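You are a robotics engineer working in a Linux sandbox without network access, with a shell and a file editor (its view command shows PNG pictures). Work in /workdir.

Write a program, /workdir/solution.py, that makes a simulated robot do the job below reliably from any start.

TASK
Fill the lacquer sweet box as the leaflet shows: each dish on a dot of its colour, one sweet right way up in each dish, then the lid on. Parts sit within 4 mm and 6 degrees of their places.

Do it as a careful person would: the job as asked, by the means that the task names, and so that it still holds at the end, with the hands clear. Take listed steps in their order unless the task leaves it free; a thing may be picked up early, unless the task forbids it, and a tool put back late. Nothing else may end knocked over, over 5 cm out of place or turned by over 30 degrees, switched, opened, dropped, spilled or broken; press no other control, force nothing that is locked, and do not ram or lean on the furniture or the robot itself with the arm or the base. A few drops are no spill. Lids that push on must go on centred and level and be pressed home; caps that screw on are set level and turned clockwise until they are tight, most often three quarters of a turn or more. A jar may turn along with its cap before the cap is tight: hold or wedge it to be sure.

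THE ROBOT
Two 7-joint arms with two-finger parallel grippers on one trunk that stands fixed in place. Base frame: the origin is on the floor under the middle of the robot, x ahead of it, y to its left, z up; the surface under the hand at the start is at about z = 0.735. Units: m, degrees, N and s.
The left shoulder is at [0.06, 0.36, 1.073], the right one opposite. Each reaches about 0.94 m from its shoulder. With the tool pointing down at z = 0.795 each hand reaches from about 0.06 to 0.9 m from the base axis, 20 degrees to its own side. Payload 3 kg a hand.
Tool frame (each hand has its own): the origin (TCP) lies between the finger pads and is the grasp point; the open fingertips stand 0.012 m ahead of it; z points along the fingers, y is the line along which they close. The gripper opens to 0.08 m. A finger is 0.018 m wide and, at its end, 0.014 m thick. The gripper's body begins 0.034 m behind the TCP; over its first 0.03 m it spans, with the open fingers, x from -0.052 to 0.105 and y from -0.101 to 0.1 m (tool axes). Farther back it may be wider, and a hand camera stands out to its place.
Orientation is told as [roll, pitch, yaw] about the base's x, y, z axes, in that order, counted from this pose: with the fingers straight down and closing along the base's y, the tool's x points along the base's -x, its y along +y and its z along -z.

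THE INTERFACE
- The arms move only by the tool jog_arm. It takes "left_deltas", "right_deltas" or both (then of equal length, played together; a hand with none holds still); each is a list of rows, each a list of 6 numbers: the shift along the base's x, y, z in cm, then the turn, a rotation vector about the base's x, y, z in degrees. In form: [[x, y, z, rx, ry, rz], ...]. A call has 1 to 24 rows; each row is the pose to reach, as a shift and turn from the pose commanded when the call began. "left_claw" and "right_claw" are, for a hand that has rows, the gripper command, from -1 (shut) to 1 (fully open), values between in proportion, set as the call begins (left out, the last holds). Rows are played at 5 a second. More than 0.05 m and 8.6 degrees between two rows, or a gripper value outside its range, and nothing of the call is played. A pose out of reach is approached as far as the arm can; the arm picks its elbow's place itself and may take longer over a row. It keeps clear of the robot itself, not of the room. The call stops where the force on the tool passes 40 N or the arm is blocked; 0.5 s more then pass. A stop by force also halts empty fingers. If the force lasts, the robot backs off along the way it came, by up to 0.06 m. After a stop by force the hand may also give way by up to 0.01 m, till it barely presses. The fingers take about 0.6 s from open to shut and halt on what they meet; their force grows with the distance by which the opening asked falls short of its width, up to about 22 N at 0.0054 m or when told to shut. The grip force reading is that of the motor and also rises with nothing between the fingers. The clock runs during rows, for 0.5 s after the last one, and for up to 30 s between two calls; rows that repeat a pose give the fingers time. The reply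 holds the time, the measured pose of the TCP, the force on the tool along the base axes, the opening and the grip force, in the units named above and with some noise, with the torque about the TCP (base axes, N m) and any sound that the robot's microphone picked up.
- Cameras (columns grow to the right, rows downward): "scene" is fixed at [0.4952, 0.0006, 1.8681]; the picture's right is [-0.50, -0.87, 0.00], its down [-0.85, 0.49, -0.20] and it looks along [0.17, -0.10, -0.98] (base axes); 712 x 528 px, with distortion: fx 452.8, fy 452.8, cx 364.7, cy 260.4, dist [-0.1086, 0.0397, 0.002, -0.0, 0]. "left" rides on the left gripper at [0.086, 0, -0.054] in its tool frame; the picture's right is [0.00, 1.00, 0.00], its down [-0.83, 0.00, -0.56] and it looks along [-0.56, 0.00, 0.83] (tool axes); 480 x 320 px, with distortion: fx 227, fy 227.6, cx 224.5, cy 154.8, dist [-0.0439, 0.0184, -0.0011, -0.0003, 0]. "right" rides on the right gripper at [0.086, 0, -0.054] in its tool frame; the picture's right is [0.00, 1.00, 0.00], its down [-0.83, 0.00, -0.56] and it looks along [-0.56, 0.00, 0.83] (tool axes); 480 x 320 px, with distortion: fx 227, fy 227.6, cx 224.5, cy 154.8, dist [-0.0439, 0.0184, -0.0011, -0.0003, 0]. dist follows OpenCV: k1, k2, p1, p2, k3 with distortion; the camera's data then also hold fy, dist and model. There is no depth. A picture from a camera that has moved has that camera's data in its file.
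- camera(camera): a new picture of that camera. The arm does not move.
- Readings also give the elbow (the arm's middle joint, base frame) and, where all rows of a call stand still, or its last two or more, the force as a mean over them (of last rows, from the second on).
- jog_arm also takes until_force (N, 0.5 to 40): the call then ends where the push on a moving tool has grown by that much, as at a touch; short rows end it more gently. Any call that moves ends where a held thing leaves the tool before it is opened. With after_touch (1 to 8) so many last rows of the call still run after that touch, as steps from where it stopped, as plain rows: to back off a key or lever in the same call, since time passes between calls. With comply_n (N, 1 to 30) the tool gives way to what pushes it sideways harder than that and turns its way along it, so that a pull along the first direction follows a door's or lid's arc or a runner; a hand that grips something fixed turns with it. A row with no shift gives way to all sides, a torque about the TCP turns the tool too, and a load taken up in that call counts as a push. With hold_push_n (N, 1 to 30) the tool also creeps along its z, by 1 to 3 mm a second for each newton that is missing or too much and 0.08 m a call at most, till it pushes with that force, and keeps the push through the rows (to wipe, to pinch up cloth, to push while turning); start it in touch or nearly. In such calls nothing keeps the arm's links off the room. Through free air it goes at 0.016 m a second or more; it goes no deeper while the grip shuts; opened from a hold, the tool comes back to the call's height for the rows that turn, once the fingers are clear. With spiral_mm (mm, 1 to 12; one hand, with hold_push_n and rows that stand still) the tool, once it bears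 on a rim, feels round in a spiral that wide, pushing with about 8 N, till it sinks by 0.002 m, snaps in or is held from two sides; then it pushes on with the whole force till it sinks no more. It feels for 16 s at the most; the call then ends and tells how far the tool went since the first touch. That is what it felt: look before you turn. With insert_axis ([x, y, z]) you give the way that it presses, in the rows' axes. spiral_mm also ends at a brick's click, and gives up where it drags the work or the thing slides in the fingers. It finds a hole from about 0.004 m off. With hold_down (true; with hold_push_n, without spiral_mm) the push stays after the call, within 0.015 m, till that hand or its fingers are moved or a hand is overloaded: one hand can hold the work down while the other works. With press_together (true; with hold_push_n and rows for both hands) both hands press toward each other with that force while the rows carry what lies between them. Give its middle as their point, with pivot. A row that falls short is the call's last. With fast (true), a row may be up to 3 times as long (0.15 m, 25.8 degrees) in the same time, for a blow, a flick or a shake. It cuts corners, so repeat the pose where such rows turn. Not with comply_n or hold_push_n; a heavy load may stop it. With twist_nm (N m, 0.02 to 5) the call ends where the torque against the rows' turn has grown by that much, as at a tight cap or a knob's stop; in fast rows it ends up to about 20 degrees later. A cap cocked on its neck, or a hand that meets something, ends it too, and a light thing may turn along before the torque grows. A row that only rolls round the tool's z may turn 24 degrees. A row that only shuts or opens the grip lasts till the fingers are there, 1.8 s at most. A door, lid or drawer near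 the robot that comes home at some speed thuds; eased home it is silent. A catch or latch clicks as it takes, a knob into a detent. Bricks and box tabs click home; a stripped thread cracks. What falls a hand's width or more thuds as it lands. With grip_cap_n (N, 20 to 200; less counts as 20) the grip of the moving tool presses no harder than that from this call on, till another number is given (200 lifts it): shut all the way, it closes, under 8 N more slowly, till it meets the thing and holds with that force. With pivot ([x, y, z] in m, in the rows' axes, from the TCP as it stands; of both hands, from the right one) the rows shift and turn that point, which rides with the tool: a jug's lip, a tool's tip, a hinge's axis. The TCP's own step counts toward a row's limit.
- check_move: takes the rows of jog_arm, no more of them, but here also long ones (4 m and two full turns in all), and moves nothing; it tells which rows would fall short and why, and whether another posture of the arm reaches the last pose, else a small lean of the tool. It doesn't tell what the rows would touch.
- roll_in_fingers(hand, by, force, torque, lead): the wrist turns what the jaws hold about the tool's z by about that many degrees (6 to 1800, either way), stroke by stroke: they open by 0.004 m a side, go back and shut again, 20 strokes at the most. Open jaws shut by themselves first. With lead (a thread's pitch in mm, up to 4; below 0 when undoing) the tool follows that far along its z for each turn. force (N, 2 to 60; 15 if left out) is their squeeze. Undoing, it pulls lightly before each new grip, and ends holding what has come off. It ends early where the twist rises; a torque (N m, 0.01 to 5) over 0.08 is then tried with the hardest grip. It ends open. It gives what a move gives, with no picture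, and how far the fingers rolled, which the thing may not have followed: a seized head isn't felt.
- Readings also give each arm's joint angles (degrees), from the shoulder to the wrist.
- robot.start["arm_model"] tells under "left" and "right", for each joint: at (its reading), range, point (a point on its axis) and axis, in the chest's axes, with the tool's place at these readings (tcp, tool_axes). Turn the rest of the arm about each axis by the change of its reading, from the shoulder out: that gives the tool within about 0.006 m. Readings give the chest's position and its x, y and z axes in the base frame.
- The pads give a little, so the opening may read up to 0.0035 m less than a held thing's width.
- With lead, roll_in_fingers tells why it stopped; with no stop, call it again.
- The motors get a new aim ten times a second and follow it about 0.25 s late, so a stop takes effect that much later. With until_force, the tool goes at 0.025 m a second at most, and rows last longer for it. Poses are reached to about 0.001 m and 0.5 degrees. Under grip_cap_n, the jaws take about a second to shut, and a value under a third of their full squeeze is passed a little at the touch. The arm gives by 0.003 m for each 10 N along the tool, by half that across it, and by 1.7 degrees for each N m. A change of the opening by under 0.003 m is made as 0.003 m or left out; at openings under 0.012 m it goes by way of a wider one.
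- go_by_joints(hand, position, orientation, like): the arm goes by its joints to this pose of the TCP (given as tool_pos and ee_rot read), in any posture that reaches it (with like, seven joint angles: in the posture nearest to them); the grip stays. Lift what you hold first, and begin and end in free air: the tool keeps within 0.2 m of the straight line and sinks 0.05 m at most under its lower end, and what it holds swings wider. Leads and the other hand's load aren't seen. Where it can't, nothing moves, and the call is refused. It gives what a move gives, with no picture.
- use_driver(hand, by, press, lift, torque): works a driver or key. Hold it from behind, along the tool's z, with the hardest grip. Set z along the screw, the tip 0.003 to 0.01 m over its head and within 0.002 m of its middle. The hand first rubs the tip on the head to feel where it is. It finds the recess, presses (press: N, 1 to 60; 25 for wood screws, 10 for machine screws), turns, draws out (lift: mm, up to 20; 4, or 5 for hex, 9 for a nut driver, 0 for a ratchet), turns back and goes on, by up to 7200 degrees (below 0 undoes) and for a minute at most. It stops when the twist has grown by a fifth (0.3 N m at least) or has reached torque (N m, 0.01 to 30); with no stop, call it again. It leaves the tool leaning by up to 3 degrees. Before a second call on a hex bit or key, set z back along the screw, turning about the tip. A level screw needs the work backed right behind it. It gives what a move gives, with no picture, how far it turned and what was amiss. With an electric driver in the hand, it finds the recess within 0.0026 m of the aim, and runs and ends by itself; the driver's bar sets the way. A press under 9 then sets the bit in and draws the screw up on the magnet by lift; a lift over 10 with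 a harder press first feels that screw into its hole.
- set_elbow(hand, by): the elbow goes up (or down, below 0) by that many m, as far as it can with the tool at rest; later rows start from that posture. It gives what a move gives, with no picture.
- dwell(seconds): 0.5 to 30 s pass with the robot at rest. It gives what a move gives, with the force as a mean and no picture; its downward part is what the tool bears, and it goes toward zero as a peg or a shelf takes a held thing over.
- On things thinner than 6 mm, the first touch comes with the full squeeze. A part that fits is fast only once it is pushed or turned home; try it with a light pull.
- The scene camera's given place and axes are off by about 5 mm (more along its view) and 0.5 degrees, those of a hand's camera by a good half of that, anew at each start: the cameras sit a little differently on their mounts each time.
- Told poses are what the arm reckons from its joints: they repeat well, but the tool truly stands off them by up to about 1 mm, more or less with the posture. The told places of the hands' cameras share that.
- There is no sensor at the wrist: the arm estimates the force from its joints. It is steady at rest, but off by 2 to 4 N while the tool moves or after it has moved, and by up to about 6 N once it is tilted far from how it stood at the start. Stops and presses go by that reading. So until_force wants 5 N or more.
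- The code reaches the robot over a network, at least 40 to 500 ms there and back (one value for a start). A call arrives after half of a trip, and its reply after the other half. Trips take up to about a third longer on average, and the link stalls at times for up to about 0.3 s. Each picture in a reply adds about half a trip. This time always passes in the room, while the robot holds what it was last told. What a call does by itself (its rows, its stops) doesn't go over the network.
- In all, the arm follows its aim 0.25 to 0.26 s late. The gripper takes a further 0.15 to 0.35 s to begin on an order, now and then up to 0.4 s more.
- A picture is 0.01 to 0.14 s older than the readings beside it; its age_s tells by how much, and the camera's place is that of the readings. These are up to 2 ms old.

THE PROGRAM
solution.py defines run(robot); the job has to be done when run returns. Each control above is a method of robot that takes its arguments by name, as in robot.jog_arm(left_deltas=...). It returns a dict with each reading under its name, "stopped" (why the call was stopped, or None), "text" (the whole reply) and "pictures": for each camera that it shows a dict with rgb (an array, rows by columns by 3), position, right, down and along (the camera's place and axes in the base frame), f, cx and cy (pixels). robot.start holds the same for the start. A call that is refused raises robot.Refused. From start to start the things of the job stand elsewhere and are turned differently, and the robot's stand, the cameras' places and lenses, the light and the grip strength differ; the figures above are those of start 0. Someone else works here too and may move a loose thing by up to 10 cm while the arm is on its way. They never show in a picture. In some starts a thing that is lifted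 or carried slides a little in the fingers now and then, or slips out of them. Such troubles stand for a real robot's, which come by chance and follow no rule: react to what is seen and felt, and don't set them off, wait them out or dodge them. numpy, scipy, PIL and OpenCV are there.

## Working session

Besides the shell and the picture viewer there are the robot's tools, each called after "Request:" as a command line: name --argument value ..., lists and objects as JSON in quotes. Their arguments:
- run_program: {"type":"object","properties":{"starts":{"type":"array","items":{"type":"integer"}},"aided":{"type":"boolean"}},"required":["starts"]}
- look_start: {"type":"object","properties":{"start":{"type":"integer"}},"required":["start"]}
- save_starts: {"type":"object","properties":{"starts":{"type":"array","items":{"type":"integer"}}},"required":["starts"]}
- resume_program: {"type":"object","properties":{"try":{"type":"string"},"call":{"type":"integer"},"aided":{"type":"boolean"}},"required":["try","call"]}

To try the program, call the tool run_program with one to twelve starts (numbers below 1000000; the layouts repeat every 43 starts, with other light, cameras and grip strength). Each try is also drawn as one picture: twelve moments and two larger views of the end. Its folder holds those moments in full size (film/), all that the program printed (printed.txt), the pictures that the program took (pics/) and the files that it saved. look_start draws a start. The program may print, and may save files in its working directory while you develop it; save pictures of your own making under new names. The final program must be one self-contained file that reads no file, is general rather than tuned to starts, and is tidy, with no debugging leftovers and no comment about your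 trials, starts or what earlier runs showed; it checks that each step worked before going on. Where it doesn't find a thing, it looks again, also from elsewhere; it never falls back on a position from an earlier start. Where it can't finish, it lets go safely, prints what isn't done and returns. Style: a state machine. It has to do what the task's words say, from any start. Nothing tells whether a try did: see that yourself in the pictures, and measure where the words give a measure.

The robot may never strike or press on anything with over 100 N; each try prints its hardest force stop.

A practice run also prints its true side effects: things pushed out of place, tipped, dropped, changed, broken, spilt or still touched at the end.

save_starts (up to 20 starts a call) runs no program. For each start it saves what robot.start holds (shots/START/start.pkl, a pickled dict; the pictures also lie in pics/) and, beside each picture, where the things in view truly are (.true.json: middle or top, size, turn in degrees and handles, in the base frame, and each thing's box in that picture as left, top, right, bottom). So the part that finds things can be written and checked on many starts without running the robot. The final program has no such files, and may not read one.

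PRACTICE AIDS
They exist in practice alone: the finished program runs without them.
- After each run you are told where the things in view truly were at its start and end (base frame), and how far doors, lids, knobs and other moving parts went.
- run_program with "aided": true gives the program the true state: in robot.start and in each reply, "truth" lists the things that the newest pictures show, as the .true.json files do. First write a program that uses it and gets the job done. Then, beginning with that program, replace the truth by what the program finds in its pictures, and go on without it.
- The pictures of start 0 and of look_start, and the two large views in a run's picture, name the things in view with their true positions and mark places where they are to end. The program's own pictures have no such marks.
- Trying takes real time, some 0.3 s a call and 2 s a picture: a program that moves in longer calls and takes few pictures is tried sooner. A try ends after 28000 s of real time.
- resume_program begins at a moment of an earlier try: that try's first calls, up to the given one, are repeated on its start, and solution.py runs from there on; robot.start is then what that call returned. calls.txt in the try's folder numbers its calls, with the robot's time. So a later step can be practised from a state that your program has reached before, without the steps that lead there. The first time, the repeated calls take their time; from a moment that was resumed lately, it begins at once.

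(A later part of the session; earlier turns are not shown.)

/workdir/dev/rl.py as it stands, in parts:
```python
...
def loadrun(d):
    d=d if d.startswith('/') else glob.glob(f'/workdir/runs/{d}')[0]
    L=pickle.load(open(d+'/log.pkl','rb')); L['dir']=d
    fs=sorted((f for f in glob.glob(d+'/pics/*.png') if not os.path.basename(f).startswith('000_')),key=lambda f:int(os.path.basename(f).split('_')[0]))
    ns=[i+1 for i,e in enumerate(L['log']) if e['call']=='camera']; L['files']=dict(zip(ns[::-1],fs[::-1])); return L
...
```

```bash
cd /workdir; cat dev/rl.py | head -50; cat > /tmp/q1.py <<'E'
import sys; sys.path.insert(0,'/workdir/dev')
from rl import *
for name in ['022_start14']:
    L=loadrun(name)
    for i,e in enumerate(L['log']):
        if e['call']=='jog_arm' and i>len(L['log'])-60 and 'reply' in e:
            r=e['reply']; h='right' if 'right_deltas' in e['kw'] else 'left'
            rows=e['kw'][h+'_deltas']
            print(i+1,len(rows),np.round(rows[-1],1).tolist(),r['clock'],r[h+'_tool_pos'],r[h+'_ee_rot'],r[h+'_joint angles'],r['stopped'])
    print(L['log'][-30]['reply']['text'])
E
python /tmp/q1.py | cut -c1-260
```

```text
import sys,os; os.environ['OMP_NUM_THREADS']='1'; os.environ['OPENBLAS_NUM_THREADS']='1'
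import pickle,glob,numpy as np,cv2
np.set_printoptions(suppress=True,linewidth=200,precision=2)
def loadrun(d):
    d=d if d.startswith('/') else glob.glob(f'/workdir/runs/{d}')[0]
    L=pickle.load(open(d+'/log.pkl','rb')); L['dir']=d
    fs=sorted((f for f in glob.glob(d+'/pics/*.png') if not os.path.basename(f).startswith('000_')),key=lambda f:int(os.path.basename(f).split('_')[0]))
    ns=[i+1 for i,e in enumerate(L['log']) if e['call']=='camera']; L['files']=dict(zip(ns[::-1],fs[::-1])); return L
def rgb(L,n,cam): return cv2.imread(L['files'][n] if n else f"{L['dir']}/pics/000_{cam}.png")[...,::-1].copy()
def src(): return ''.join(open(f).read() for f in sorted(glob.glob('/workdir/src/p[1-9].py')))
class Stop(Exception): pass
class Replay:
    class Refused(Exception): pass
    def __init__(s,L,upto=10**9):
        s.L=L; s.n=0; s.upto=upto; s.start=s.fill(L['start'],0)
    def fill(s,r,n):
        r=dict(r); r['pictures']={c:dict(p,rgb=rgb(s.L,n,c)) for c,p in r['pictures'].items()}; return r
    def __getattr__(s,name):
        def f(**kw):
            if s.n>=min(s.upto,len(s.L['log'])): raise Stop()
            e=s.L['log'][s.n]; s.n+=1
            if e['call']!=name: raise Stop(f'mismatch at {s.n}: {name} vs {e["call"]}')
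            if 'refused' in e: raise s.Refused(e['refused'])
            return s.fill(e['reply'],s.n)
        return f
244 10 [-0.1, 33.9, 0.0, 0.1, -0.3, -0.2] 443.6 [0.7345, -0.2951, 0.9699] [-0.1, 11.8, 0.0] [14.3, 36.3, -12.2, 79.6, 8.1, 76.7, 1.0] None
246 9 [-1.3, 29.3, 0.0, 0.1, 0.2, -0.0] 446.5 [0.721, -0.002, 0.9697] [0.0, 11.8, 0.0] [28.9, 57.2, -4.4, 43.0, 8.8, 90.6, 25.4] None
248 20 [10.4, -0.9, -7.8, -19.6, 7.0, 139.4] 460.3 [0.7244, -0.0039, 0.9662] [-0.1, 12.5, 6.6] [27.6, 69.2, -3.1, 21.5, 7.1, 101.2, 20.2] None
249 20 [10.5, -0.8, -7.8, -20.4, 4.8, 139.7] 461.2 [0.7239, -0.0039, 0.9652] [-0.1, 12.6, 7.6] [27.7, 69.0, -3.1, 22.0, 6.9, 101.0, 19.3] None
250 20 [10.5, -0.8, -7.7, -20.3, 4.5, 139.0] 462.1 [0.7236, -0.0052, 0.9642] [0.3, 13.1, 9.3] [27.6, 67.3, -2.8, 25.1, 6.9, 100.0, 17.5] None
251 20 [10.6, -0.8, -7.7, -19.9, 3.7, 137.9] 463.0 [0.7235, -0.0054, 0.9633] [0.3, 13.1, 10.2] [27.7, 67.3, -2.8, 25.3, 6.6, 99.8, 16.5] None
252 20 [11.0, -0.8, -7.9, -21.2, 2.7, 142.3] 464.0 [0.7238, -0.0063, 0.9621] [0.3, 13.1, 11.2] [27.6, 65.0, -2.3, 29.7, 5.9, 97.9, 15.4] None
253 20 [10.9, -0.7, -7.8, -21.1, 2.5, 141.5] 464.9 [0.7233, -0.0064, 0.9616] [0.3, 13.2, 12.8] [27.6, 66.4, -2.1, 27.3, 5.4, 99.1, 14.1] None
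254 20 [11.0, -0.7, -7.7, -21.0, 2.1, 140.4] 465.7 [0.7235, -0.0072, 0.9614] [0.3, 13.1, 13.3] [27.6, 66.3, -2.2, 27.5, 5.3, 99.0, 13.6] None
255 20 [11.0, -0.6, -7.7, -21.1, 2.0, 140.0] 466.6 [0.7231, -0.0077, 0.9607] [0.3, 13.3, 14.1] [27.7, 66.0, -2.2, 28.0, 5.2, 98.9, 12.8] None
256 20 [11.0, -0.6, -7.7, -20.8, 1.8, 139.4] 467.4 [0.7232, -0.0085, 0.9595] [0.3, 13.3, 15.1] [27.7, 66.0, -2.2, 28.1, 5.0, 98.9, 11.7] None
257 20 [11.0, -0.5, -7.6, -20.8, 1.6, 138.7] 468.4 [0.7227, -0.0084, 0.9589] [0.3, 13.4, 15.9] [27.7, 66.1, -2.2, 28.1, 4.8, 99.0, 11.0] None
258 20 [11.0, -0.5, -7.5, -20.7, 1.4, 138.1] 469.2 [0.7223, -0.0089, 0.9585] [0.2, 13.5, 16.7] [27.4, 66.2, -1.0, 27.9, 3.5, 99.1, 10.4] None
259 20 [11.1, -0.5, -7.5, -20.5, 1.3, 137.5] 470.1 [0.7219, -0.0102, 0.9585] [0.3, 13.6, 17.6] [27.4, 65.3, -1.0, 29.5, 3.4, 98.6, 9.4] None
260 5 [-9.0, 10.1, 1.1, -1.3, 6.3, -17.5] 471.9 [0.6321, 0.0911, 0.9692] [-0.2, 20.0, -0.2] [34.4, 56.2, 1.3, 44.6, 10.2, 95.6, 34.9] None
262 7 [4.7, -20.3, 0.1, 0.2, -0.0, 0.1] 474.2 [0.6799, -0.1124, 0.97] [0.0, 20.0, 0.0] [18.5, 39.5, 1.9, 73.2, 5.6, 86.3, 18.8] None
264 8 [-0.1, -27.0, 0.0, 0.0, -0.0, 0.0] 476.8 [0.6793, -0.3821, 0.9706] [-0.1, 20.0, 0.0] [2.4, 30.4, -5.3, 88.0, 1.7, 81.8, -3.1] None
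266 8 [0.0, -27.0, -0.1, 0.1, -0.0, -0.0] 479.4 [0.679, -0.6519, 0.9697] [-0.1, 20.0, 0.0] [-15.6, 43.7, -11.4, 67.0, -0.6, 88.1, -25.0] None
268 4 [9.7, 7.0, 0.0, 0.1, -8.0, -0.0] 481.1 [0.7765, -0.5813, 0.9696] [0.0, 12.3, -0.1] [-13.1, 59.5, -7.9, 38.9, 3.1, 93.6, -17.8] None
270 10 [2.3, 32.8, 0.0, -0.0, -0.3, 0.1] 484.2 [0.7991, -0.2537, 0.9701] [0.1, 11.9, 0.2] [8.8, 57.0, -2.5, 43.0, 3.7, 91.8, 6.8] None
272 8 [-7.8, 25.4, -0.0, -0.1, 0.1, -0.2] 486.7 [0.7216, 0.0001, 0.9705] [0.1, 11.8, 0.1] [26.4, 57.8, 1.5, 41.7, 4.1, 90.9, 27.0] None
274 20 [10.3, -1.1, -7.8, -19.6, 6.9, 139.5] 500.2 [0.7247, -0.0008, 0.967] [0.0, 12.4, 5.6] [26.6, 66.8, 1.9, 25.8, 2.8, 98.9, 22.1] None
275 20 [10.5, -1.0, -7.9, -20.5, 4.9, 140.5] 501.1 [0.7244, -0.0017, 0.9664] [0.0, 12.5, 6.6] [26.6, 67.1, 1.9, 25.3, 2.7, 99.3, 21.0] None
276 20 [10.5, -1.0, -7.8, -20.4, 4.7, 139.8] 501.9 [0.7244, -0.0018, 0.9661] [0.0, 12.5, 7.4] [26.6, 67.0, 1.9, 25.6, 2.5, 99.2, 20.3] None
277 20 [10.5, -1.0, -7.8, -20.4, 4.5, 139.3] 502.8 [0.7238, -0.0021, 0.9651] [-0.1, 12.5, 8.3] [26.7, 67.5, 1.9, 24.7, 2.3, 99.6, 19.4] None
278 20 [10.5, -1.0, -7.7, -20.4, 4.4, 138.6] 503.8 [0.7238, -0.0036, 0.9643] [-0.1, 12.6, 9.1] [26.6, 67.2, 1.9, 25.3, 2.1, 99.5, 18.6] None
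279 20 [10.5, -0.8, -7.7, -20.3, 4.1, 138.1] 504.7 [0.7235, -0.0036, 0.9634] [-0.1, 12.7, 9.9] [26.7, 67.9, 1.9, 24.2, 2.0, 100.0, 17.8] None
280 20 [10.5, -0.8, -7.6, -20.2, 3.9, 137.5] 505.6 [0.7236, -0.0047, 0.9631] [-0.2, 12.9, 10.8] [26.7, 67.2, 1.9, 25.5, 1.8, 99.7, 16.9] None
281 20 [10.9, -0.8, -7.9, -21.3, 3.0, 141.8] 506.6 [0.7228, -0.0054, 0.9626] [-0.1, 12.9, 12.1] [26.3, 64.5, 3.0, 30.6, 0.6, 97.4, 15.7] None
282 20 [11.0, -0.7, -7.8, -21.3, 2.6, 140.9] 507.5 [0.7231, -0.0056, 0.962] [-0.2, 12.9, 13.6] [26.4, 65.8, 2.9, 28.2, 0.4, 98.6, 14.3] None
283 20 [11.0, -0.7, -7.8, -21.2, 2.4, 139.8] 508.4 [0.7229, -0.0055, 0.9603] [-0.2, 12.9, 14.1] [26.5, 65.9, 2.9, 28.3, 0.2, 98.5, 13.8] None
284 20 [11.0, -0.7, -7.7, -21.2, 2.2, 139.4] 509.3 [0.7222, -0.0067, 0.9604] [-0.2, 13.1, 15.1] [26.4, 65.1, 2.9, 29.7, 0.0, 98.1, 12.8] None
285 20 [11.0, -0.6, -7.7, -21.0, 2.0, 138.7] 510.2 [0.7227, -0.0064, 0.9595] [-0.2, 13.1, 16.1] [26.3, 66.4, 3.7, 27.5, -0.9, 99.0, 12.0] None
286 7 [-13.6, 16.0, 1.0, -0.8, 6.9, -16.1] 512.2 [0.5862, 0.1533, 0.9699] [0.1, 20.1, 0.1] [37.1, 57.0, 7.7, 44.0, 7.0, 94.3, 41.7] None
288 7 [1.8, -22.2, 0.0, -0.1, -0.1, -0.1] 514.6 [0.6042, -0.0687, 0.9696] [0.2, 20.1, 0.1] [22.3, 28.5, 3.9, 91.5, 7.1, 78.3, 23.4] None
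290 8 [0.0, -27.0, 0.0, -0.2, -0.1, -0.0] 517.1 [0.6043, -0.3388, 0.9703] [-0.1, 19.9, -0.3] [6.8, 17.2, -5.2, 108.4, 2.2, 74.4, 0.9] None
292 8 [0.0, -27.0, -0.0, 0.1, 0.1, 0.3] 519.7 [0.6045, -0.6089, 0.9698] [0.1, 19.9, 0.3] [-10.0, 26.0, -14.3, 96.2, -1.8, 76.8, -23.5] None
294 5 [13.0, 6.0, 0.0, -0.1, -7.9, -0.3] 522.4 [0.7345, -0.5481, 0.9698] [0.2, 12.2, 0.0] [-6.6, 41.6, -12.1, 70.9, 4.9, 80.0, -17.8] None
296 10 [-0.0, 33.9, 0.0, -0.2, -0.2, 0.0] 525.3 [0.7342, -0.2088, 0.9702] [-0.3, 12.1, -0.1] [15.0, 38.9, -4.2, 74.6, 4.8, 78.6, 10.1] None
298 8 [-5.0, 26.7, -0.0, 0.3, -0.1, 0.0] 527.9 [0.6843, 0.0578, 0.9705] [0.2, 11.8, 0.0] [31.3, 55.3, 1.6, 46.4, 5.1, 88.2, 31.8] None
300 2 [0.0, -0.1, 0.0, 0.1, -0.1, 0.2] 541.9 [0.3999, 0.4899, 0.9837] [-0.1, 0.1, -0.2] [4.9, -27.9, -27.3, 158.0, -16.6, 48.6, -8.6] None
301 17 [-28.4, -54.8, 1.3, -0.2, -11.8, 0.1] 546.9 [0.4006, -0.4895, 0.9829] [0.0, 0.3, 0.1] [2.5, -27.0, -24.5, 158.0, -14.8, 48.2, -9.6] None
clock: 486.7
left_tool_pos: [0.3996, 0.4902, 0.9826]
left_ee_rot: [-0.1, 0.1, -0.2]
left_ft_force: [0.2, -0.6, 0.4]
left_ft_torque: [0.05, -0.03, 0.18]
left_opening: 0.0237
left_finger_force: 0.1
left_joint angles: [5.0, -27.8, -27.4, 158.1, -16.6, 48.4, -8.5]
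left_elbow: [-0.019, 0.4051, 1.3869]
right_tool_pos: [0.7216, 0.0001, 0.9705]
right_ee_rot: [0.1, 11.8, 0.1]
right_ft_force: [-1.4, -2.6, -0.4]
right_ft_torque: [0.28, -0.08, -0.01]
right_opening: 0.0799
right_finger_force: 0.0
right_joint angles: [26.4, 57.8, 1.5, 41.7, 4.1, 90.9, 27.0]
right_elbow: [0.338, -0.219, 1.1711]
right joints allow a turn about the tool's z of: [90.0, -240.0]
chest position: [-0.0001, 0.0001, 1.073]
chest axes: [[1.0, 0.0001, 0.0], [-0.0001, 1.0, 0.0], [0.0, 0.0, 1.0]]
```

```bash
cd /workdir; grep -n "plan \|setback" runs/022_start3/out.txt | head -30 | cut -c1-250; cat > /tmp/q1.py <<'E'
import sys; sys.path.insert(0,'/workdir/dev')
from rl import *
L=loadrun(sys.argv[1]); a,b=int(sys.argv[2]),int(sys.argv[3])
for i,e in enumerate(L['log']):
    if e['call']=='jog_arm' and a<=i+1<=b and 'reply' in e:
        r=e['reply']; h='right' if 'right_deltas' in e['kw'] else 'left'
        rows=e['kw'][h+'_deltas']
        print(i+1,len(rows),np.round(rows[-1],1).tolist(),r['clock'],r[h+'_tool_pos'],r[h+'_ee_rot'],r[h+'_joint angles'],r['stopped'], [l for l in r['text'].split('\n') if not l.startswith(('left_','right_','chest','clock'))])
E
python /tmp/q1.py 022_start3 60 200 | cut -c1-330 | head -90
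```

```text
50:   plan right spread yellow [0.58, -0.0862, 0.775] yaw 24.0 tilt 0.0 m 0.92 sh 1.00 | true [0.58, -0.086, 0.761] yaw 174.0 tilt 0 err [-0.0, -0.2, 0.0] -> slot 0 [0.798, -0.13, 0.781] pick [54.0, -0.0, 0.0] place [30.0, -0.0, 0.0] cost 0 cpu 0.0
58:setback: the yellow part is not where it was
92:   plan right spread yellow [0.6335, -0.0042, 0.775] yaw 30.0 tilt 0.0 m 0.82 sh 1.00 | true [0.634, -0.004, 0.761] yaw 180.0 tilt 0 err [-0.5, -0.2, 0.0] -> slot 0 [0.798, -0.131, 0.781] pick [60.0, -0.0, 0.0] place [90.0, -0.0, 0.0] cost 0 cpu 0
121:   plan left pinch pink [0.7512, 0.0998, 0.775] yaw 179.9 tilt 0.0 m 0.87 sh 1.00 | true [0.751, 0.1, 0.761] yaw -90.0 tilt 0 err [0.2, -0.2, 0.0] -> slot None [0.709, 0.019, 0.775] pick [-30.0, -0.0, 0.0] place [-70.0, -0.0, 0.0] cost 7 cpu 0.5
142:   plan right spread pink [0.7088, 0.0194, 0.775] yaw 139.9 tilt 0.0 m 0.00 sh 0.00 | true [0.751, 0.1, 0.761] yaw -90.0 tilt 0 err [-42.2, -80.6, 0.0] -> slot 4 [0.733, -0.131, 0.781] pick [50.0, -0.0, 0.0] place [90.0, -0.0, 0.0] cost 1 cpu 0.1
173:   plan left pinch pink [0.6462, 0.2413, 0.775] yaw 179.8 tilt 0.0 m 0.92 sh 1.00 | true [0.646, 0.242, 0.761] yaw -90.0 tilt 0 err [0.2, -0.7, 0.0] -> slot None [0.709, 0.019, 0.775] pick [-30.0, -0.0, 0.0] place [-70.0, -0.0, 0.0] cost 6 cpu 0.
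194:   plan right spread pink [0.7088, 0.0194, 0.775] yaw 139.8 tilt 0.0 m 0.00 sh 0.00 | true [0.734, -0.13, 0.767] yaw -90.0 tilt 0 err [-25.2, 149.4, -6.0] -> slot 6 [0.83, -0.187, 0.781] pick [230.0, -0.0, 0.0] place [30.0, -0.0, 0.0] cost 6 cpu 
226:setback: no pink part is in sight
256:setback: no pink part is in sight
286:setback: no pink part is in sight
316:setback: no pink part is in sight
347:   plan left pinch pink [0.8572, 0.2417, 0.775] yaw 179.6 tilt 0.0 m 0.91 sh 0.73 | true [0.856, 0.242, 0.761] yaw -90.0 tilt 0 err [1.2, -0.3, 0.0] -> slot None [0.709, 0.019, 0.775] pick [-30.0, 8.0, 0.0] place [-70.0, 8.0, 0.0] cost 14 cpu 0.3
368:   plan right spread pink [0.7088, 0.0194, 0.775] yaw 139.6 tilt 0.0 m 0.00 sh 0.00 | true [0.734, -0.13, 0.767] yaw -90.0 tilt 0 err [-25.2, 149.4, -6.0] -> slot 2 [0.83, -0.075, 0.781] pick [230.0, -14.0, 0.0] place [150.0, -14.0, 0.0] cost 23 
476:setback: the dish does not go down
536:   plan right spread pink [0.7112, 0.0166, 0.775] yaw 139.9 tilt 0.0 m 0.95 sh 1.00 | true [0.712, 0.016, 0.761] yaw -130.0 tilt 0 err [-0.8, 0.6, 0.0] -> slot 2 [0.83, -0.073, 0.781] pick [230.0, -14.0, 0.0] place [150.0, -14.0, 0.0] cost 29 cpu
550:setback: the hand met something on its way
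581:   plan right spread pink [0.7112, 0.0164, 0.775] yaw 140.0 tilt 0.0 m 0.92 sh 1.00 | true [0.712, 0.016, 0.761] yaw -130.0 tilt 0 err [-0.8, 0.4, 0.0] -> slot 2 [0.83, -0.075, 0.781] pick [230.0, -14.0, 0.0] place [150.0, -14.0, 0.0] cost 29 cpu
595:setback: the hand met something on its way
626:   plan right spread pink [0.7117, 0.0173, 0.775] yaw 139.9 tilt 0.0 m 0.94 sh 1.00 | true [0.712, 0.016, 0.761] yaw -130.0 tilt 0 err [-0.3, 1.3, 0.0] -> slot 2 [0.83, -0.074, 0.781] pick [230.0, -14.0, 0.0] place [150.0, -14.0, 0.0] cost 29 cpu
640:setback: the hand met something on its way
670:   plan right spread pink [0.711, 0.0177, 0.775] yaw 140.1 tilt 0.0 m 0.70 sh 1.00 | true [0.712, 0.016, 0.761] yaw -130.0 tilt 0 err [-1.0, 1.7, 0.0] -> slot 2 [0.829, -0.073, 0.781] pick [230.0, -14.0, 0.0] place [150.0, -14.0, 0.0] cost 29 cpu
684:setback: the hand met something on its way
715:   plan right spread pink [0.7121, 0.0171, 0.775] yaw 139.8 tilt 0.0 m 0.73 sh 1.00 | true [0.712, 0.016, 0.761] yaw -130.0 tilt 0 err [0.1, 1.1, 0.0] -> slot 2 [0.83, -0.074, 0.781] pick [230.0, -14.0, 0.0] place [150.0, -14.0, 0.0] cost 29 cpu 
729:setback: the hand met something on its way
760:   plan right spread pink [0.7121, 0.0167, 0.775] yaw 139.9 tilt 0.0 m 0.95 sh 1.00 | true [0.712, 0.016, 0.761] yaw -130.0 tilt 0 err [0.1, 0.7, 0.0] -> slot 2 [0.83, -0.074, 0.781] pick [230.0, -14.0, 0.0] place [150.0, -14.0, 0.0] cost 29 cpu 
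774:setback: the hand met something on its way
804:   plan right spread pink [0.7118, 0.0168, 0.775] yaw 139.8 tilt 0.0 m 0.72 sh 1.00 | true [0.712, 0.016, 0.761] yaw -130.0 tilt 0 err [-0.2, 0.8, 0.0] -> slot 2 [0.83, -0.074, 0.781] pick [230.0, -14.0, 0.0] place [150.0, -14.0, 0.0] cost 29 cpu
818:setback: the hand met something on its way
849:   plan right spread pink [0.7118, 0.0169, 0.775] yaw 140.0 tilt 0.0 m 0.80 sh 1.00 | true [0.712, 0.016, 0.761] yaw -130.0 tilt 0 err [-0.2, 0.9, 0.0] -> slot 2 [0.83, -0.074, 0.781] pick [230.0, -14.0, 0.0] place [150.0, -14.0, 0.0] cost 29 cpu
863:setback: the hand met something on its way
60 4 [0.0, 0.0, 0.0, 0.0, 0.0, 0.0] 122.9 [0.7979, -0.1303, 0.7802] [0.1, 0.3, 89.4] [9.3, 65.6, 13.5, 59.1, -15.0, 57.0, -66.1] None ["right joints allow a turn about the tool's z of: [200.0, -150.0]"]
61 4 [0.0, 0.0, 5.8, 0.0, 0.0, 0.0] 124.4 [0.7977, -0.1302, 0.8381] [0.1, 0.3, 89.4] [8.7, 59.3, 14.3, 61.8, -14.4, 60.6, -66.1] None ["right joints allow a turn about the tool's z of: [200.0, -150.0]"]
62 15 [-2.9, -0.9, 9.2, -11.5, 11.5, -88.9] 128.1 [0.7685, -0.1395, 0.93] [-0.4, 14.9, -0.3] [15.2, 60.4, 2.4, 42.5, 1.9, 91.4, 16.7] None ["right joints allow a turn about the tool's z of: [110.0, -230.0]"]
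64 14 [-36.9, -35.1, 5.3, 0.4, -14.9, 0.2] 132.7 [0.3999, -0.4901, 0.9832] [0.1, -0.2, 0.3] [-7.5, -25.9, -14.3, 158.6, -8.2, 46.8, -15.0] None ["right joints allow a turn about the tool's z of: [180.0, -230.0]"]
65 14 [35.2, -35.5, -12.8, 0.0, 0.0, -30.1] 136.3 [0.7514, 0.135, 0.8548] [0.0, 0.1, -30.0] [16.6, 46.3, 1.8, 81.4, -1.6, 52.4, -11.1] None ["left joints allow a turn about the tool's z of: [220.0, -150.0]"]
67 3 [-0.2, 0.1, -5.0, -0.0, -0.1, 0.1] 138.1 [0.7495, 0.1361, 0.8049] [0.0, 0.1, -29.9] [16.6, 50.8, 1.8, 81.3, -1.8, 47.9, -11.0] None ["left joints allow a turn about the tool's z of: [220.0, -150.0]"]
69 2 [0.0, -0.1, -1.0, -0.0, -0.1, 0.0] 139.9 [0.749, 0.1351, 0.7956] [0.0, 0.0, -29.9] [16.7, 51.8, 1.8, 81.1, -1.8, 47.2, -10.9] None ["left joints allow a turn about the tool's z of: [220.0, -150.0]"]
70 8 [0.1, 0.0, -2.6, 0.0, 0.0, 0.0] 142.2 [0.7501, 0.1352, 0.7702] [0.0, 0.0, -29.9] [16.7, 54.9, 1.7, 79.6, -1.9, 45.6, -10.9] None ["left joints allow a turn about the tool's z of: [220.0, -150.0]"]
71 4 [0.0, 0.0, 0.0, 0.0, 0.0, 0.0] 144.2 [0.7503, 0.1351, 0.7723] [-0.7, -0.1, -30.1] [16.2, 54.7, 2.2, 79.6, -1.5, 45.7, -11.5] None ["left joints allow a turn about the tool's z of: [220.0, -150.0]"]
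72 5 [0.0, 0.0, 6.6, 0.0, 0.0, 0.0] 145.9 [0.7502, 0.1357, 0.8356] [0.0, 0.0, -29.9] [16.5, 47.8, 2.0, 81.9, -1.9, 50.4, -10.9] None ["left joints allow a turn about the tool's z of: [220.0, -150.0]"]
73 7 [-1.9, -9.0, 0.2, 0.0, 0.0, -40.2] 148.3 [0.7308, 0.0464, 0.8381] [0.2, -0.4, -70.2] [17.6, 50.8, 10.1, 76.9, -9.6, 52.7, -40.4] None ["left joints allow a turn about the tool's z of: [180.0, -180.0]"]
74 3 [0.0, -0.0, -4.8, 0.3, 0.3, 0.1] 149.6 [0.731, 0.0464, 0.7897] [0.0, 0.0, -70.2] [18.1, 56.1, 9.4, 74.8, -10.2, 50.0, -40.1] None ["left joints allow a turn about the tool's z of: [180.0, -180.0]"]
75 8 [0.0, -0.0, -1.9, 0.0, 0.0, 0.1] 152.0 [0.7323, 0.0461, 0.7736] [-0.6, -0.2, -70.1] [18.0, 58.3, 9.6, 73.2, -10.0, 49.6, -40.5] None ["left joints allow a turn about the tool's z of: [180.0, -180.0]"]
76 4 [0.0, 0.0, 0.0, 0.0, 0.0, 0.0] 154.3 [0.7323, 0.0463, 0.7739] [-0.8, -0.2, -70.1] [17.9, 58.4, 9.7, 73.1, -9.9, 49.7, -40.6] None ["left joints allow a turn about the tool's z of: [180.0, -180.0]"]
77 5 [0.0, 0.0, 6.4, 0.0, 0.0, 0.0] 156.1 [0.7318, 0.0456, 0.8347] [-0.3, 0.0, -70.1] [17.7, 51.8, 10.2, 75.5, -9.6, 53.8, -40.3] None ["left joints allow a turn about the tool's z of: [180.0, -180.0]"]
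78 2 [0.0, 0.0, 0.3, 0.0, 0.0, 0.0] 157.3 [0.732, 0.0457, 0.8384] [-0.4, 0.0, -70.1] [17.6, 51.4, 10.2, 75.5, -9.6, 54.1, -40.4] None ["left joints allow a turn about the tool's z of: [180.0, -180.0]"]
79 16 [-33.2, 44.4, 14.5, 0.3, -0.2, 70.1] 161.3 [0.3995, 0.4894, 0.9831] [0.3, 0.2, 0.4] [-11.8, -25.5, -9.5, 158.5, -6.1, 46.9, -15.8] None ["left joints allow a turn about the tool's z of: [230.0, -180.0]"]
80 17 [30.9, 50.9, -12.0, -0.1, 0.0, 49.6] 165.4 [0.7085, 0.0195, 0.8627] [0.0, 0.2, 49.8] [24.6, 51.0, 8.3, 72.1, -7.8, 57.6, -15.7] None ["right joints allow a turn about the tool's z of: [150.0, -210.0]"]
82 3 [0.3, -0.1, -5.0, 0.2, -0.1, -0.1] 167.1 [0.7113, 0.0182, 0.8134] [0.1, -0.1, 49.7] [24.6, 56.0, 8.0, 70.8, -8.1, 53.6, -15.8] None ["right joints allow a turn about the tool's z of: [150.0, -210.0]"]
84 2 [-0.0, 0.1, -1.0, -0.1, -0.0, -0.1] 168.9 [0.7115, 0.0191, 0.803] [0.1, -0.1, 49.7] [24.8, 57.2, 7.9, 70.2, -8.2, 53.0, -15.8] None ["right joints allow a turn about the tool's z of: [150.0, -210.0]"]
85 8 [-0.0, -0.0, -2.5, -0.1, -0.0, -0.1] 171.2 [0.7114, 0.0193, 0.7777] [0.1, -0.1, 49.7] [24.9, 60.1, 7.7, 69.0, -8.4, 51.4, -15.7] None ["right joints allow a turn about the tool's z of: [150.0, -210.0]"]
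86 4 [0.0, 0.0, 0.0, 0.0, 0.0, 0.0] 177.6 [0.7114, 0.0192, 0.7775] [0.1, -0.1, 49.2] [25.0, 60.1, 7.6, 69.0, -8.3, 51.3, -15.3] None ["right joints allow a turn about the tool's z of: [150.0, -210.0]"]
87 5 [0.0, 0.0, 6.0, 0.0, 0.0, 0.0] 179.3 [0.7109, 0.0189, 0.8386] [0.1, -0.2, 49.2] [24.5, 53.5, 8.2, 71.6, -7.8, 55.4, -15.3] None ["right joints allow a turn about the tool's z of: [150.0, -210.0]"]
88 7 [2.2, -15.0, -0.2, -0.2, -0.0, 40.7] 182.3 [0.7329, -0.1301, 0.837] [-0.3, 0.4, 90.3] [7.2, 46.0, 14.5, 86.7, -14.4, 49.0, -63.4] None ["right joints allow a turn about the tool's z of: [210.0, -160.0]"]
90 2 [-0.0, -0.0, -0.6, 0.0, -0.0, -1.1] 183.9 [0.7331, -0.1302, 0.8316] [-0.3, 0.4, 89.1] [7.4, 46.5, 14.2, 86.6, -14.3, 48.5, -62.2] None ["right joints allow a turn about the tool's z of: [210.0, -160.0]"]
91 7 [-0.1, 0.0, -3.2, 0.0, -0.0, 0.1] 186.2 [0.7324, -0.1306, 0.8] [-0.3, 0.4, 89.1] [7.9, 49.8, 13.5, 85.9, -15.0, 46.0, -61.8] None ["right joints allow a turn about the tool's z of: [210.0, -160.0]"]
92 5 [0.0, 0.0, -0.8, 0.0, -0.0, 0.1] 187.9 [0.7324, -0.1307, 0.7922] [-0.3, 0.4, 89.1] [8.0, 50.6, 13.4, 85.6, -15.2, 45.4, -61.8] None ["right joints allow a turn about the tool's z of: [210.0, -160.0]"]
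93 7 [0.0, 0.1, -0.8, 0.0, -0.0, 0.1] 190.2 [0.7339, -0.1295, 0.7852] [-0.2, 0.4, 89.0] [8.2, 51.7, 13.3, 84.8, -15.2, 45.2, -61.7] stopped in row 7 (right hand): the force on the tool changed by as much as was asked; the commanded pose now lies on the row's line, as far along as the tool got ["right joints allow a turn about th
94 4 [0.0, 0.0, 0.0, 0.0, 0.0, 0.0] 193.3 [0.7335, -0.1298, 0.784] [-0.1, 0.4, 89.1] [8.2, 51.8, 13.2, 84.7, -15.2, 45.3, -61.7] None ["right joints allow a turn about the tool's z of: [210.0, -160.0]"]
95 4 [0.0, 0.0, 5.4, 0.0, 0.0, 0.0] 194.9 [0.7331, -0.129, 0.838] [-0.1, 0.4, 89.0] [7.4, 46.1, 14.4, 86.4, -14.2, 49.4, -62.2] None ["right joints allow a turn about the tool's z of: [210.0, -160.0]"]
96 14 [3.5, -1.1, 9.2, -11.3, 11.6, -88.5] 198.5 [0.7682, -0.14, 0.9308] [-0.3, 14.9, -0.1] [15.7, 59.9, 1.1, 43.2, 3.0, 91.2, 16.1] None ["right joints allow a turn about the tool's z of: [110.0, -230.0]"]
98 14 [-36.8, -35.0, 5.2, 0.3, -14.9, 0.1] 203.8 [0.401, -0.4897, 0.9828] [0.2, 0.1, 0.2] [-6.0, -25.7, -15.7, 158.2, -9.0, 47.2, -14.2] None ["right joints allow a turn about the tool's z of: [180.0, -230.0]"]
99 10 [24.7, -21.3, -12.8, -0.4, -0.2, -30.5] 206.6 [0.6464, 0.2759, 0.8548] [0.1, 0.0, -30.1] [5.3, 25.6, 2.8, 118.3, -2.3, 36.2, -20.4] None ["left joints allow a turn about the tool's z of: [220.0, -180.0]"]
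101 3 [-0.2, 0.2, -5.0, -0.1, 0.0, 0.3] 208.3 [0.6441, 0.2781, 0.8051] [0.2, -0.1, -30.0] [5.4, 31.3, 2.5, 118.1, -2.8, 30.5, -20.1] None ["left joints allow a turn about the tool's z of: [220.0, -180.0]"]
103 2 [0.1, -0.1, -1.0, -0.1, 0.2, 0.3] 210.2 [0.6452, 0.2775, 0.7951] [-0.3, -0.1, -29.5] [5.1, 32.8, 2.8, 117.4, -2.3, 29.9, -20.1] None ["left joints allow a turn about the tool's z of: [220.0, -180.0]"]
104 8 [-0.0, 0.0, -2.5, 0.3, -0.1, -0.2] 212.5 [0.6451, 0.2776, 0.7691] [0.0, 0.0, -29.9] [5.5, 36.2, 2.3, 116.5, -2.9, 27.4, -19.9] None ["left joints allow a turn about the tool's z of: [220.0, -180.0]"]
105 4 [0.0, 0.0, 0.0, 0.0, 0.0, 0.0] 214.4 [0.6453, 0.2772, 0.7716] [-0.8, -0.2, -30.0] [4.6, 36.0, 3.2, 116.4, -2.2, 27.8, -20.9] None ["left joints allow a turn about the tool's z of: [220.0, -180.0]"]
106 5 [0.0, 0.0, 6.6, 0.0, 0.0, 0.0] 216.2 [0.6447, 0.2777, 0.8361] [0.0, 0.0, -29.9] [5.0, 27.5, 3.0, 118.5, -2.4, 34.0, -20.2] None ["left joints allow a turn about the tool's z of: [220.0, -180.0]"]
107 8 [8.7, -23.2, 0.2, 0.0, 0.0, -40.3] 218.6 [0.7307, 0.0462, 0.8379] [0.2, 0.2, -70.1] [16.5, 51.2, 11.8, 76.4, -11.7, 53.6, -39.1] None ["left joints allow a turn about the tool's z of: [180.0, -180.0]"]
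108 3 [0.1, -0.0, -4.8, -0.3, 0.1, -0.1] 219.9 [0.7315, 0.0458, 0.7901] [-0.1, -0.1, -70.0] [16.8, 56.4, 11.3, 74.6, -12.1, 50.3, -39.1] None ["left joints allow a turn about the tool's z of: [180.0, -180.0]"]
109 8 [-0.0, 0.0, -1.9, 0.1, -0.1, -0.2] 222.3 [0.7319, 0.0461, 0.7735] [-0.6, -0.2, -70.1] [16.8, 58.5, 11.4, 73.2, -11.9, 49.7, -39.6] None ["left joints allow a turn about the tool's z of: [180.0, -180.0]"]
110 4 [0.0, 0.0, 0.0, 0.0, 0.0, 0.0] 224.1 [0.7319, 0.046, 0.7713] [-0.2, 0.0, -70.1] [17.1, 58.6, 11.0, 73.3, -12.3, 49.4, -39.2] None ["left joints allow a turn about the tool's z of: [180.0, -180.0]"]
111 5 [0.0, 0.0, 6.7, 0.0, 0.0, 0.0] 225.8 [0.7314, 0.0459, 0.8376] [-0.2, 0.0, -70.1] [16.3, 51.6, 12.0, 75.8, -11.5, 54.0, -39.4] None ["left joints allow a turn about the tool's z of: [180.0, -180.0]"]
112 16 [-33.2, 44.4, 14.6, 0.2, -0.1, 70.1] 229.9 [0.4001, 0.4898, 0.983] [0.1, -0.1, -0.3] [-13.8, -25.4, -7.5, 158.6, -4.5, 46.6, -17.7] None ["left joints allow a turn about the tool's z of: [230.0, -180.0]"]
113 20 [21.2, 35.1, -8.3, 0.1, -0.2, 158.4] 235.4 [0.6123, -0.139, 0.9013] [0.1, -0.1, 158.5] [24.2, 20.8, -2.4, 117.2, 1.3, 42.1, -137.5] None ["right joints allow a turn about the tool's z of: [290.0, -80.0]"]
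114 10 [9.6, 15.8, -3.8, 0.1, -0.1, 71.3] 238.9 [0.709, 0.0197, 0.8621] [-0.3, -0.1, -130.4] [21.8, 51.7, 12.3, 71.8, -11.1, 57.9, -194.1] None ["right joints allow a turn about the tool's z of: [340.0, -20.0]"]
116 3 [0.2, -0.2, -4.9, -0.1, -0.3, -0.0] 240.6 [0.7111, 0.0181, 0.813] [0.1, 0.0, -130.4] [23.1, 56.2, 10.2, 70.9, -10.7, 53.8, -194.4] None ["right joints allow a turn about the tool's z of: [340.0, -20.0]"]
118 2 [-0.0, -0.0, -1.0, 0.1, 0.1, 0.2] 242.3 [0.7096, 0.0179, 0.8029] [0.1, 0.0, -129.9] [23.1, 57.0, 10.3, 71.0, -11.0, 52.9, -194.7] None ["right joints allow a turn about the tool's z of: [340.0, -20.0]"]
119 8 [0.1, 0.0, -2.5, 0.1, 0.1, -0.3] 244.7 [0.712, 0.0182, 0.778] [0.1, 0.0, -130.4] [23.3, 60.3, 10.1, 68.9, -11.3, 51.8, -194.2] None ["right joints allow a turn about the tool's z of: [340.0, -20.0]"]
120 4 [0.0, 0.0, 0.0, 0.0, 0.0, 0.0] 251.0 [0.7121, 0.0182, 0.7779] [0.2, 0.0, -130.4] [23.3, 60.3, 10.1, 68.9, -11.3, 51.8, -194.2] None ["right joints allow a turn about the tool's z of: [340.0, -20.0]"]
121 5 [0.0, 0.0, 6.0, 0.0, 0.0, 0.0] 252.9 [0.7116, 0.0175, 0.8372] [0.1, 0.0, -130.4] [22.3, 54.0, 11.3, 71.4, -11.2, 55.7, -194.2] None ["right joints allow a turn about the tool's z of: [340.0, -20.0]"]
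122 20 [9.1, -15.7, -0.0, 0.1, -0.0, -153.8] 257.7 [0.8027, -0.1397, 0.837] [0.0, -0.1, 75.8] [25.9, 60.0, -15.7, 61.1, 15.7, 60.7, -65.7] None ["right joints allow a turn about the tool's z of: [190.0, -160.0]"]
123 7 [2.7, -4.7, 0.0, -0.1, 0.1, -46.1] 259.8 [0.8298, -0.1865, 0.8368] [-0.2, 0.4, 29.5] [23.6, 66.2, -21.5, 51.0, 21.2, 66.2, -23.9] None ["right joints allow a turn about the tool's z of: [150.0, -200.0]"]
125 2 [-0.1, -0.0, -0.5, 0.0, 0.0, 0.1] 261.4 [0.8291, -0.1863, 0.8329] [-0.2, 0.4, 29.9] [23.6, 66.3, -21.3, 51.3, 21.1, 65.7, -24.4] None ["right joints allow a turn about the tool's z of: [150.0, -200.0]"]
126 7 [-0.0, -0.0, -3.3, 0.0, 0.0, -0.3] 263.8 [0.8292, -0.1872, 0.8004] [-0.2, 0.4, 29.6] [22.9, 69.7, -20.6, 49.8, 21.2, 63.8, -23.9] None ["right joints allow a turn about the tool's z of: [150.0, -200.0]"]
127 5 [-0.0, 0.0, -0.7, -0.0, -0.0, 0.0] 265.7 [0.8292, -0.1864, 0.7934] [-0.2, 0.3, 29.6] [22.8, 70.6, -20.4, 49.0, 21.2, 63.5, -23.7] None ["right joints allow a turn about the tool's z of: [150.0, -200.0]"]
128 8 [-0.0, -0.0, -0.8, -0.0, 0.1, 0.0] 268.0 [0.8289, -0.1867, 0.7855] [-0.3, 0.4, 29.6] [22.6, 71.5, -20.2, 48.6, 21.2, 63.0, -23.7] None ["right joints allow a turn about the tool's z of: [150.0, -200.0]"]
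129 4 [0.0, 0.0, 0.0, 0.0, 0.0, 0.0] 270.4 [0.829, -0.1868, 0.7856] [-0.3, 0.4, 29.6] [22.6, 71.5, -20.2, 48.6, 21.1, 63.0, -23.7] None ["right joints allow a turn about the tool's z of: [150.0, -200.0]"]
130 4 [0.0, 0.0, 5.2, 0.0, 0.0, 0.0] 271.9 [0.8286, -0.1865, 0.8374] [-0.3, 0.4, 29.6] [24.8, 66.1, -23.6, 51.8, 23.1, 66.1, -24.8] None ["right joints allow a turn about the tool's z of: [150.0, -200.0]"]
131 7 [-6.0, 4.7, 9.3, -3.5, 14.4, -29.5] 274.1 [0.7687, -0.1401, 0.9304] [0.3, 14.9, 0.3] [26.3, 62.3, -24.8, 42.3, 24.9, 93.3, 9.2] None ["right joints allow a turn about the tool's z of: [110.0, -230.0]"]
133 11 [-19.7, 31.2, 4.0, -0.3, 5.1, -0.2] 277.7 [0.5719, 0.1721, 0.9702] [-0.3, 19.9, 0.0] [49.5, 59.8, -18.1, 39.9, 27.7, 97.9, 37.8] None ["right joints allow a turn about the tool's z of: [80.0, -250.0]"]
135 6 [5.6, -18.3, -0.0, 0.3, 0.1, -0.1] 280.1 [0.6278, -0.0112, 0.9701] [0.1, 20.2, -0.3] [46.4, 40.8, -25.3, 75.0, 24.5, 87.1, 18.7] None ["right joints allow a turn about the tool's z of: [110.0, -240.0]"]
137 8 [-0.0, -27.0, -0.0, -0.1, -0.2, 0.3] 282.9 [0.6278, -0.2804, 0.97] [0.0, 19.8, 0.2] [38.7, 26.1, -36.2, 101.0, 16.2, 78.4, -3.7] None ["right joints allow a turn about the tool's z of: [140.0, -210.0]"]
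139 8 [-0.0, -27.1, 0.0, -0.0, 0.2, -0.2] 285.6 [0.6273, -0.5517, 0.9694] [0.0, 20.3, -0.1] [17.4, 32.6, -41.5, 94.8, 13.4, 79.5, -27.5] None ["right joints allow a turn about the tool's z of: [170.0, -190.0]"]
141 5 [13.0, 6.1, 0.1, -0.0, -8.3, 0.1] 287.8 [0.7577, -0.4901, 0.97] [0.0, 12.0, -0.1] [11.8, 48.6, -35.3, 66.2, 22.5, 84.2, -20.8] None ["right joints allow a turn about the tool's z of: [150.0, -200.0]"]
143 10 [-0.0, 33.9, 0.0, 0.0, -0.0, 0.1] 291.0 [0.7569, -0.1511, 0.9701] [0.0, 12.0, -0.1] [31.0, 51.4, -27.5, 57.5, 23.4, 87.4, 7.1] None ["right joints allow a turn about the tool's z of: [120.0, -230.0]"]
145 8 [-8.8, 23.5, -0.0, 0.0, -0.0, 0.1] 293.7 [0.6688, 0.0843, 0.9702] [-0.2, 11.8, 0.3] [44.1, 58.6, -22.8, 43.2, 25.0, 91.4, 27.8] None ["right joints allow a turn about the tool's z of: [90.0, -240.0]"]
147 6 [-12.8, 11.6, -0.0, 0.2, 8.2, -0.4] 308.3 [0.5405, 0.2002, 0.9696] [0.4, 20.0, 0.1] [53.1, 56.5, -17.1, 46.0, 27.7, 94.0, 39.9] None ["right joints allow a turn about the tool's z of: [80.0, -260.0]"]
149 6 [6.2, -16.8, 0.0, -0.4, -0.0, 0.0] 310.7 [0.6027, 0.0324, 0.9703] [0.0, 19.9, -0.1] [50.1, 40.6, -24.9, 75.1, 25.2, 86.3, 22.4] None ["right joints allow a turn about the tool's z of: [100.0, -240.0]"]
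151 8 [-0.0, -27.0, -0.0, 0.0, 0.1, 0.1] 313.5 [0.6027, -0.2375, 0.9701] [-0.1, 20.2, -0.1] [44.0, 23.0, -36.4, 105.2, 16.3, 77.2, 0.9] None ["right joints allow a turn about the tool's z of: [140.0, -220.0]"]
153 8 [-0.0, -27.0, -0.0, 0.1, -0.2, 0.1] 316.4 [0.602, -0.5071, 0.9702] [-0.2, 19.9, 0.0] [26.7, 26.6, -45.7, 104.6, 12.5, 76.0, -24.1] None ["right joints allow a turn about the tool's z of: [170.0, -190.0]"]
155 5 [13.0, 6.0, -0.0, 0.2, -7.9, -0.1] 319.3 [0.7324, -0.4483, 0.9706] [0.2, 12.2, 0.0] [19.2, 41.9, -37.0, 78.4, 21.6, 79.7, -19.1] None ["right joints allow a turn about the tool's z of: [150.0, -200.0]"]
157 10 [0.0, 34.1, -0.1, -0.2, -0.2, 0.0] 322.5 [0.7322, -0.1066, 0.9694] [-0.3, 11.8, -0.1] [37.2, 48.8, -29.4, 63.1, 24.4, 85.0, 9.8] None ["right joints allow a turn about the tool's z of: [120.0, -230.0]"]
159 8 [-8.9, 22.6, 0.1, 0.3, 0.2, 0.0] 325.9 [0.6445, 0.12, 0.97] [0.3, 11.9, 0.3] [47.4, 58.9, -23.6, 42.9, 26.6, 91.1, 30.6] None ["right joints allow a turn about the tool's z of: [90.0, -250.0]"]
161 3 [-6.6, 4.2, 0.0, -0.3, 8.1, -0.2] 340.7 [0.5777, 0.1612, 0.97] [-0.3, 20.1, -0.4] [49.9, 58.3, -19.8, 43.1, 28.7, 97.1, 36.4] None ["right joints allow a turn about the tool's z of: [80.0, -250.0]"]
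163 7 [2.5, -21.5, 0.0, 0.3, -0.1, 0.3] 343.3 [0.6025, -0.054, 0.97] [0.4, 20.1, 0.5] [51.5, 33.1, -31.1, 89.3, 24.2, 82.2, 13.8] None ["right joints allow a turn about the tool's z of: [110.0, -230.0]"]
165 8 [0.0, -27.0, 0.0, -0.4, -0.1, -0.4] 346.2 [0.6033, -0.3231, 0.9701] [-0.4, 20.0, -0.2] [40.3, 22.0, -40.6, 108.0, 14.0, 76.0, -6.5] None ["right joints allow a turn about the tool's z of: [150.0, -210.0]"]
167 8 [-0.1, -27.0, -0.0, 0.4, -0.0, 0.1] 349.1 [0.6027, -0.5938, 0.9692] [0.3, 20.0, -0.1] [17.6, 32.5, -46.4, 97.7, 14.4, 77.9, -32.9] None ["right joints allow a turn about the tool's z of: [170.0, -190.0]"]
169 5 [13.0, 6.0, 0.1, -0.3, -8.0, 0.2] 352.0 [0.7326, -0.5344, 0.9707] [-0.1, 11.9, 0.1] [12.5, 46.0, -39.5, 72.9, 23.4, 81.5, -26.3] None ["right joints allow a turn about the tool's z of: [160.0, -200.0]"]
171 10 [0.0, 34.1, -0.1, 0.1, 0.1, -0.1] 355.2 [0.732, -0.193, 0.9701] [-0.1, 11.9, 0.2] [36.2, 43.8, -33.8, 73.6, 24.4, 81.6, 1.3] None ["right joints allow a turn about the tool's z of: [130.0, -220.0]"]
173 8 [-5.3, 26.2, -0.0, 0.1, 0.1, -0.2] 358.7 [0.6802, 0.0697, 0.9705] [0.1, 12.1, -0.1] [43.0, 60.2, -25.1, 40.7, 27.4, 93.0, 26.6] None ["right joints allow a turn about the tool's z of: [90.0, -240.0]"]
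175 4 [-8.9, 7.7, -0.1, -0.1, 7.9, 0.1] 374.4 [0.5912, 0.1469, 0.9698] [0.0, 19.9, -0.2] [49.0, 58.1, -20.9, 43.6, 29.2, 97.0, 34.5] None ["right joints allow a turn about the tool's z of: [90.0, -250.0]"]
177 6 [8.7, -15.7, 0.0, 0.0, 0.1, 0.2] 377.5 [0.6777, -0.01, 0.9697] [0.0, 19.9, -0.2] [40.5, 53.1, -26.2, 53.8, 27.8, 95.9, 18.9] None ["right joints allow a turn about the tool's z of: [100.0, -240.0]"]
179 8 [0.0, -27.1, 0.0, 0.0, 0.1, 0.2] 380.4 [0.6773, -0.2803, 0.9695] [0.0, 20.3, 0.4] [35.1, 36.5, -36.9, 86.4, 20.9, 85.1, -6.0] None ["right joints allow a turn about the tool's z of: [140.0, -220.0]"]
181 8 [0.1, -27.0, 0.0, 0.0, -0.3, -0.4] 383.1 [0.6777, -0.5514, 0.97] [0.1, 19.9, -0.1] [13.4, 42.0, -40.4, 79.9, 18.1, 85.8, -27.7] None ["right joints allow a turn about the tool's z of: [160.0, -190.0]"]
183 5 [11.5, 6.3, 0.0, -0.1, -7.9, 0.1] 386.0 [0.7941, -0.4877, 0.9704] [-0.1, 12.0, -0.2] [4.9, 60.4, -34.1, 43.1, 25.7, 93.9, -17.5] None ["right joints allow a turn about the tool's z of: [140.0, -200.0]"]
185 10 [-1.5, 32.9, -0.0, 0.1, -0.0, 0.2] 389.4 [0.7786, -0.1585, 0.9699] [-0.2, 12.1, -0.2] [26.9, 59.6, -28.7, 42.8, 26.2, 93.8, 7.8] None ["right joints allow a turn about the tool's z of: [110.0, -220.0]"]
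187 8 [-9.5, 22.4, 0.0, 0.2, -0.1, 0.2] 392.1 [0.6834, 0.0652, 0.9696] [0.3, 12.0, 0.3] [42.9, 60.1, -25.8, 41.2, 27.9, 92.7, 25.5] None ["right joints allow a turn about the tool's z of: [90.0, -240.0]"]
189 17 [-28.4, -55.5, 1.4, -0.3, -12.0, -0.3] 410.3 [0.3997, -0.4902, 0.9833] [-0.1, 0.0, 0.0] [29.0, -38.3, -51.7, 156.4, -36.3, 55.6, 6.6] None ["right joints allow a turn about the tool's z of: [180.0, -240.0]"]
190 15 [45.7, -21.4, -12.8, -2.3, -7.8, -30.0] 414.2 [0.8577, 0.277, 0.8552] [-0.3, -7.8, -30.3] [2.4, 59.3, 4.9, 59.8, -0.6, 54.0, -25.3] None ["left joints allow a turn about the tool's z of: [200.0, -160.0]"]
```

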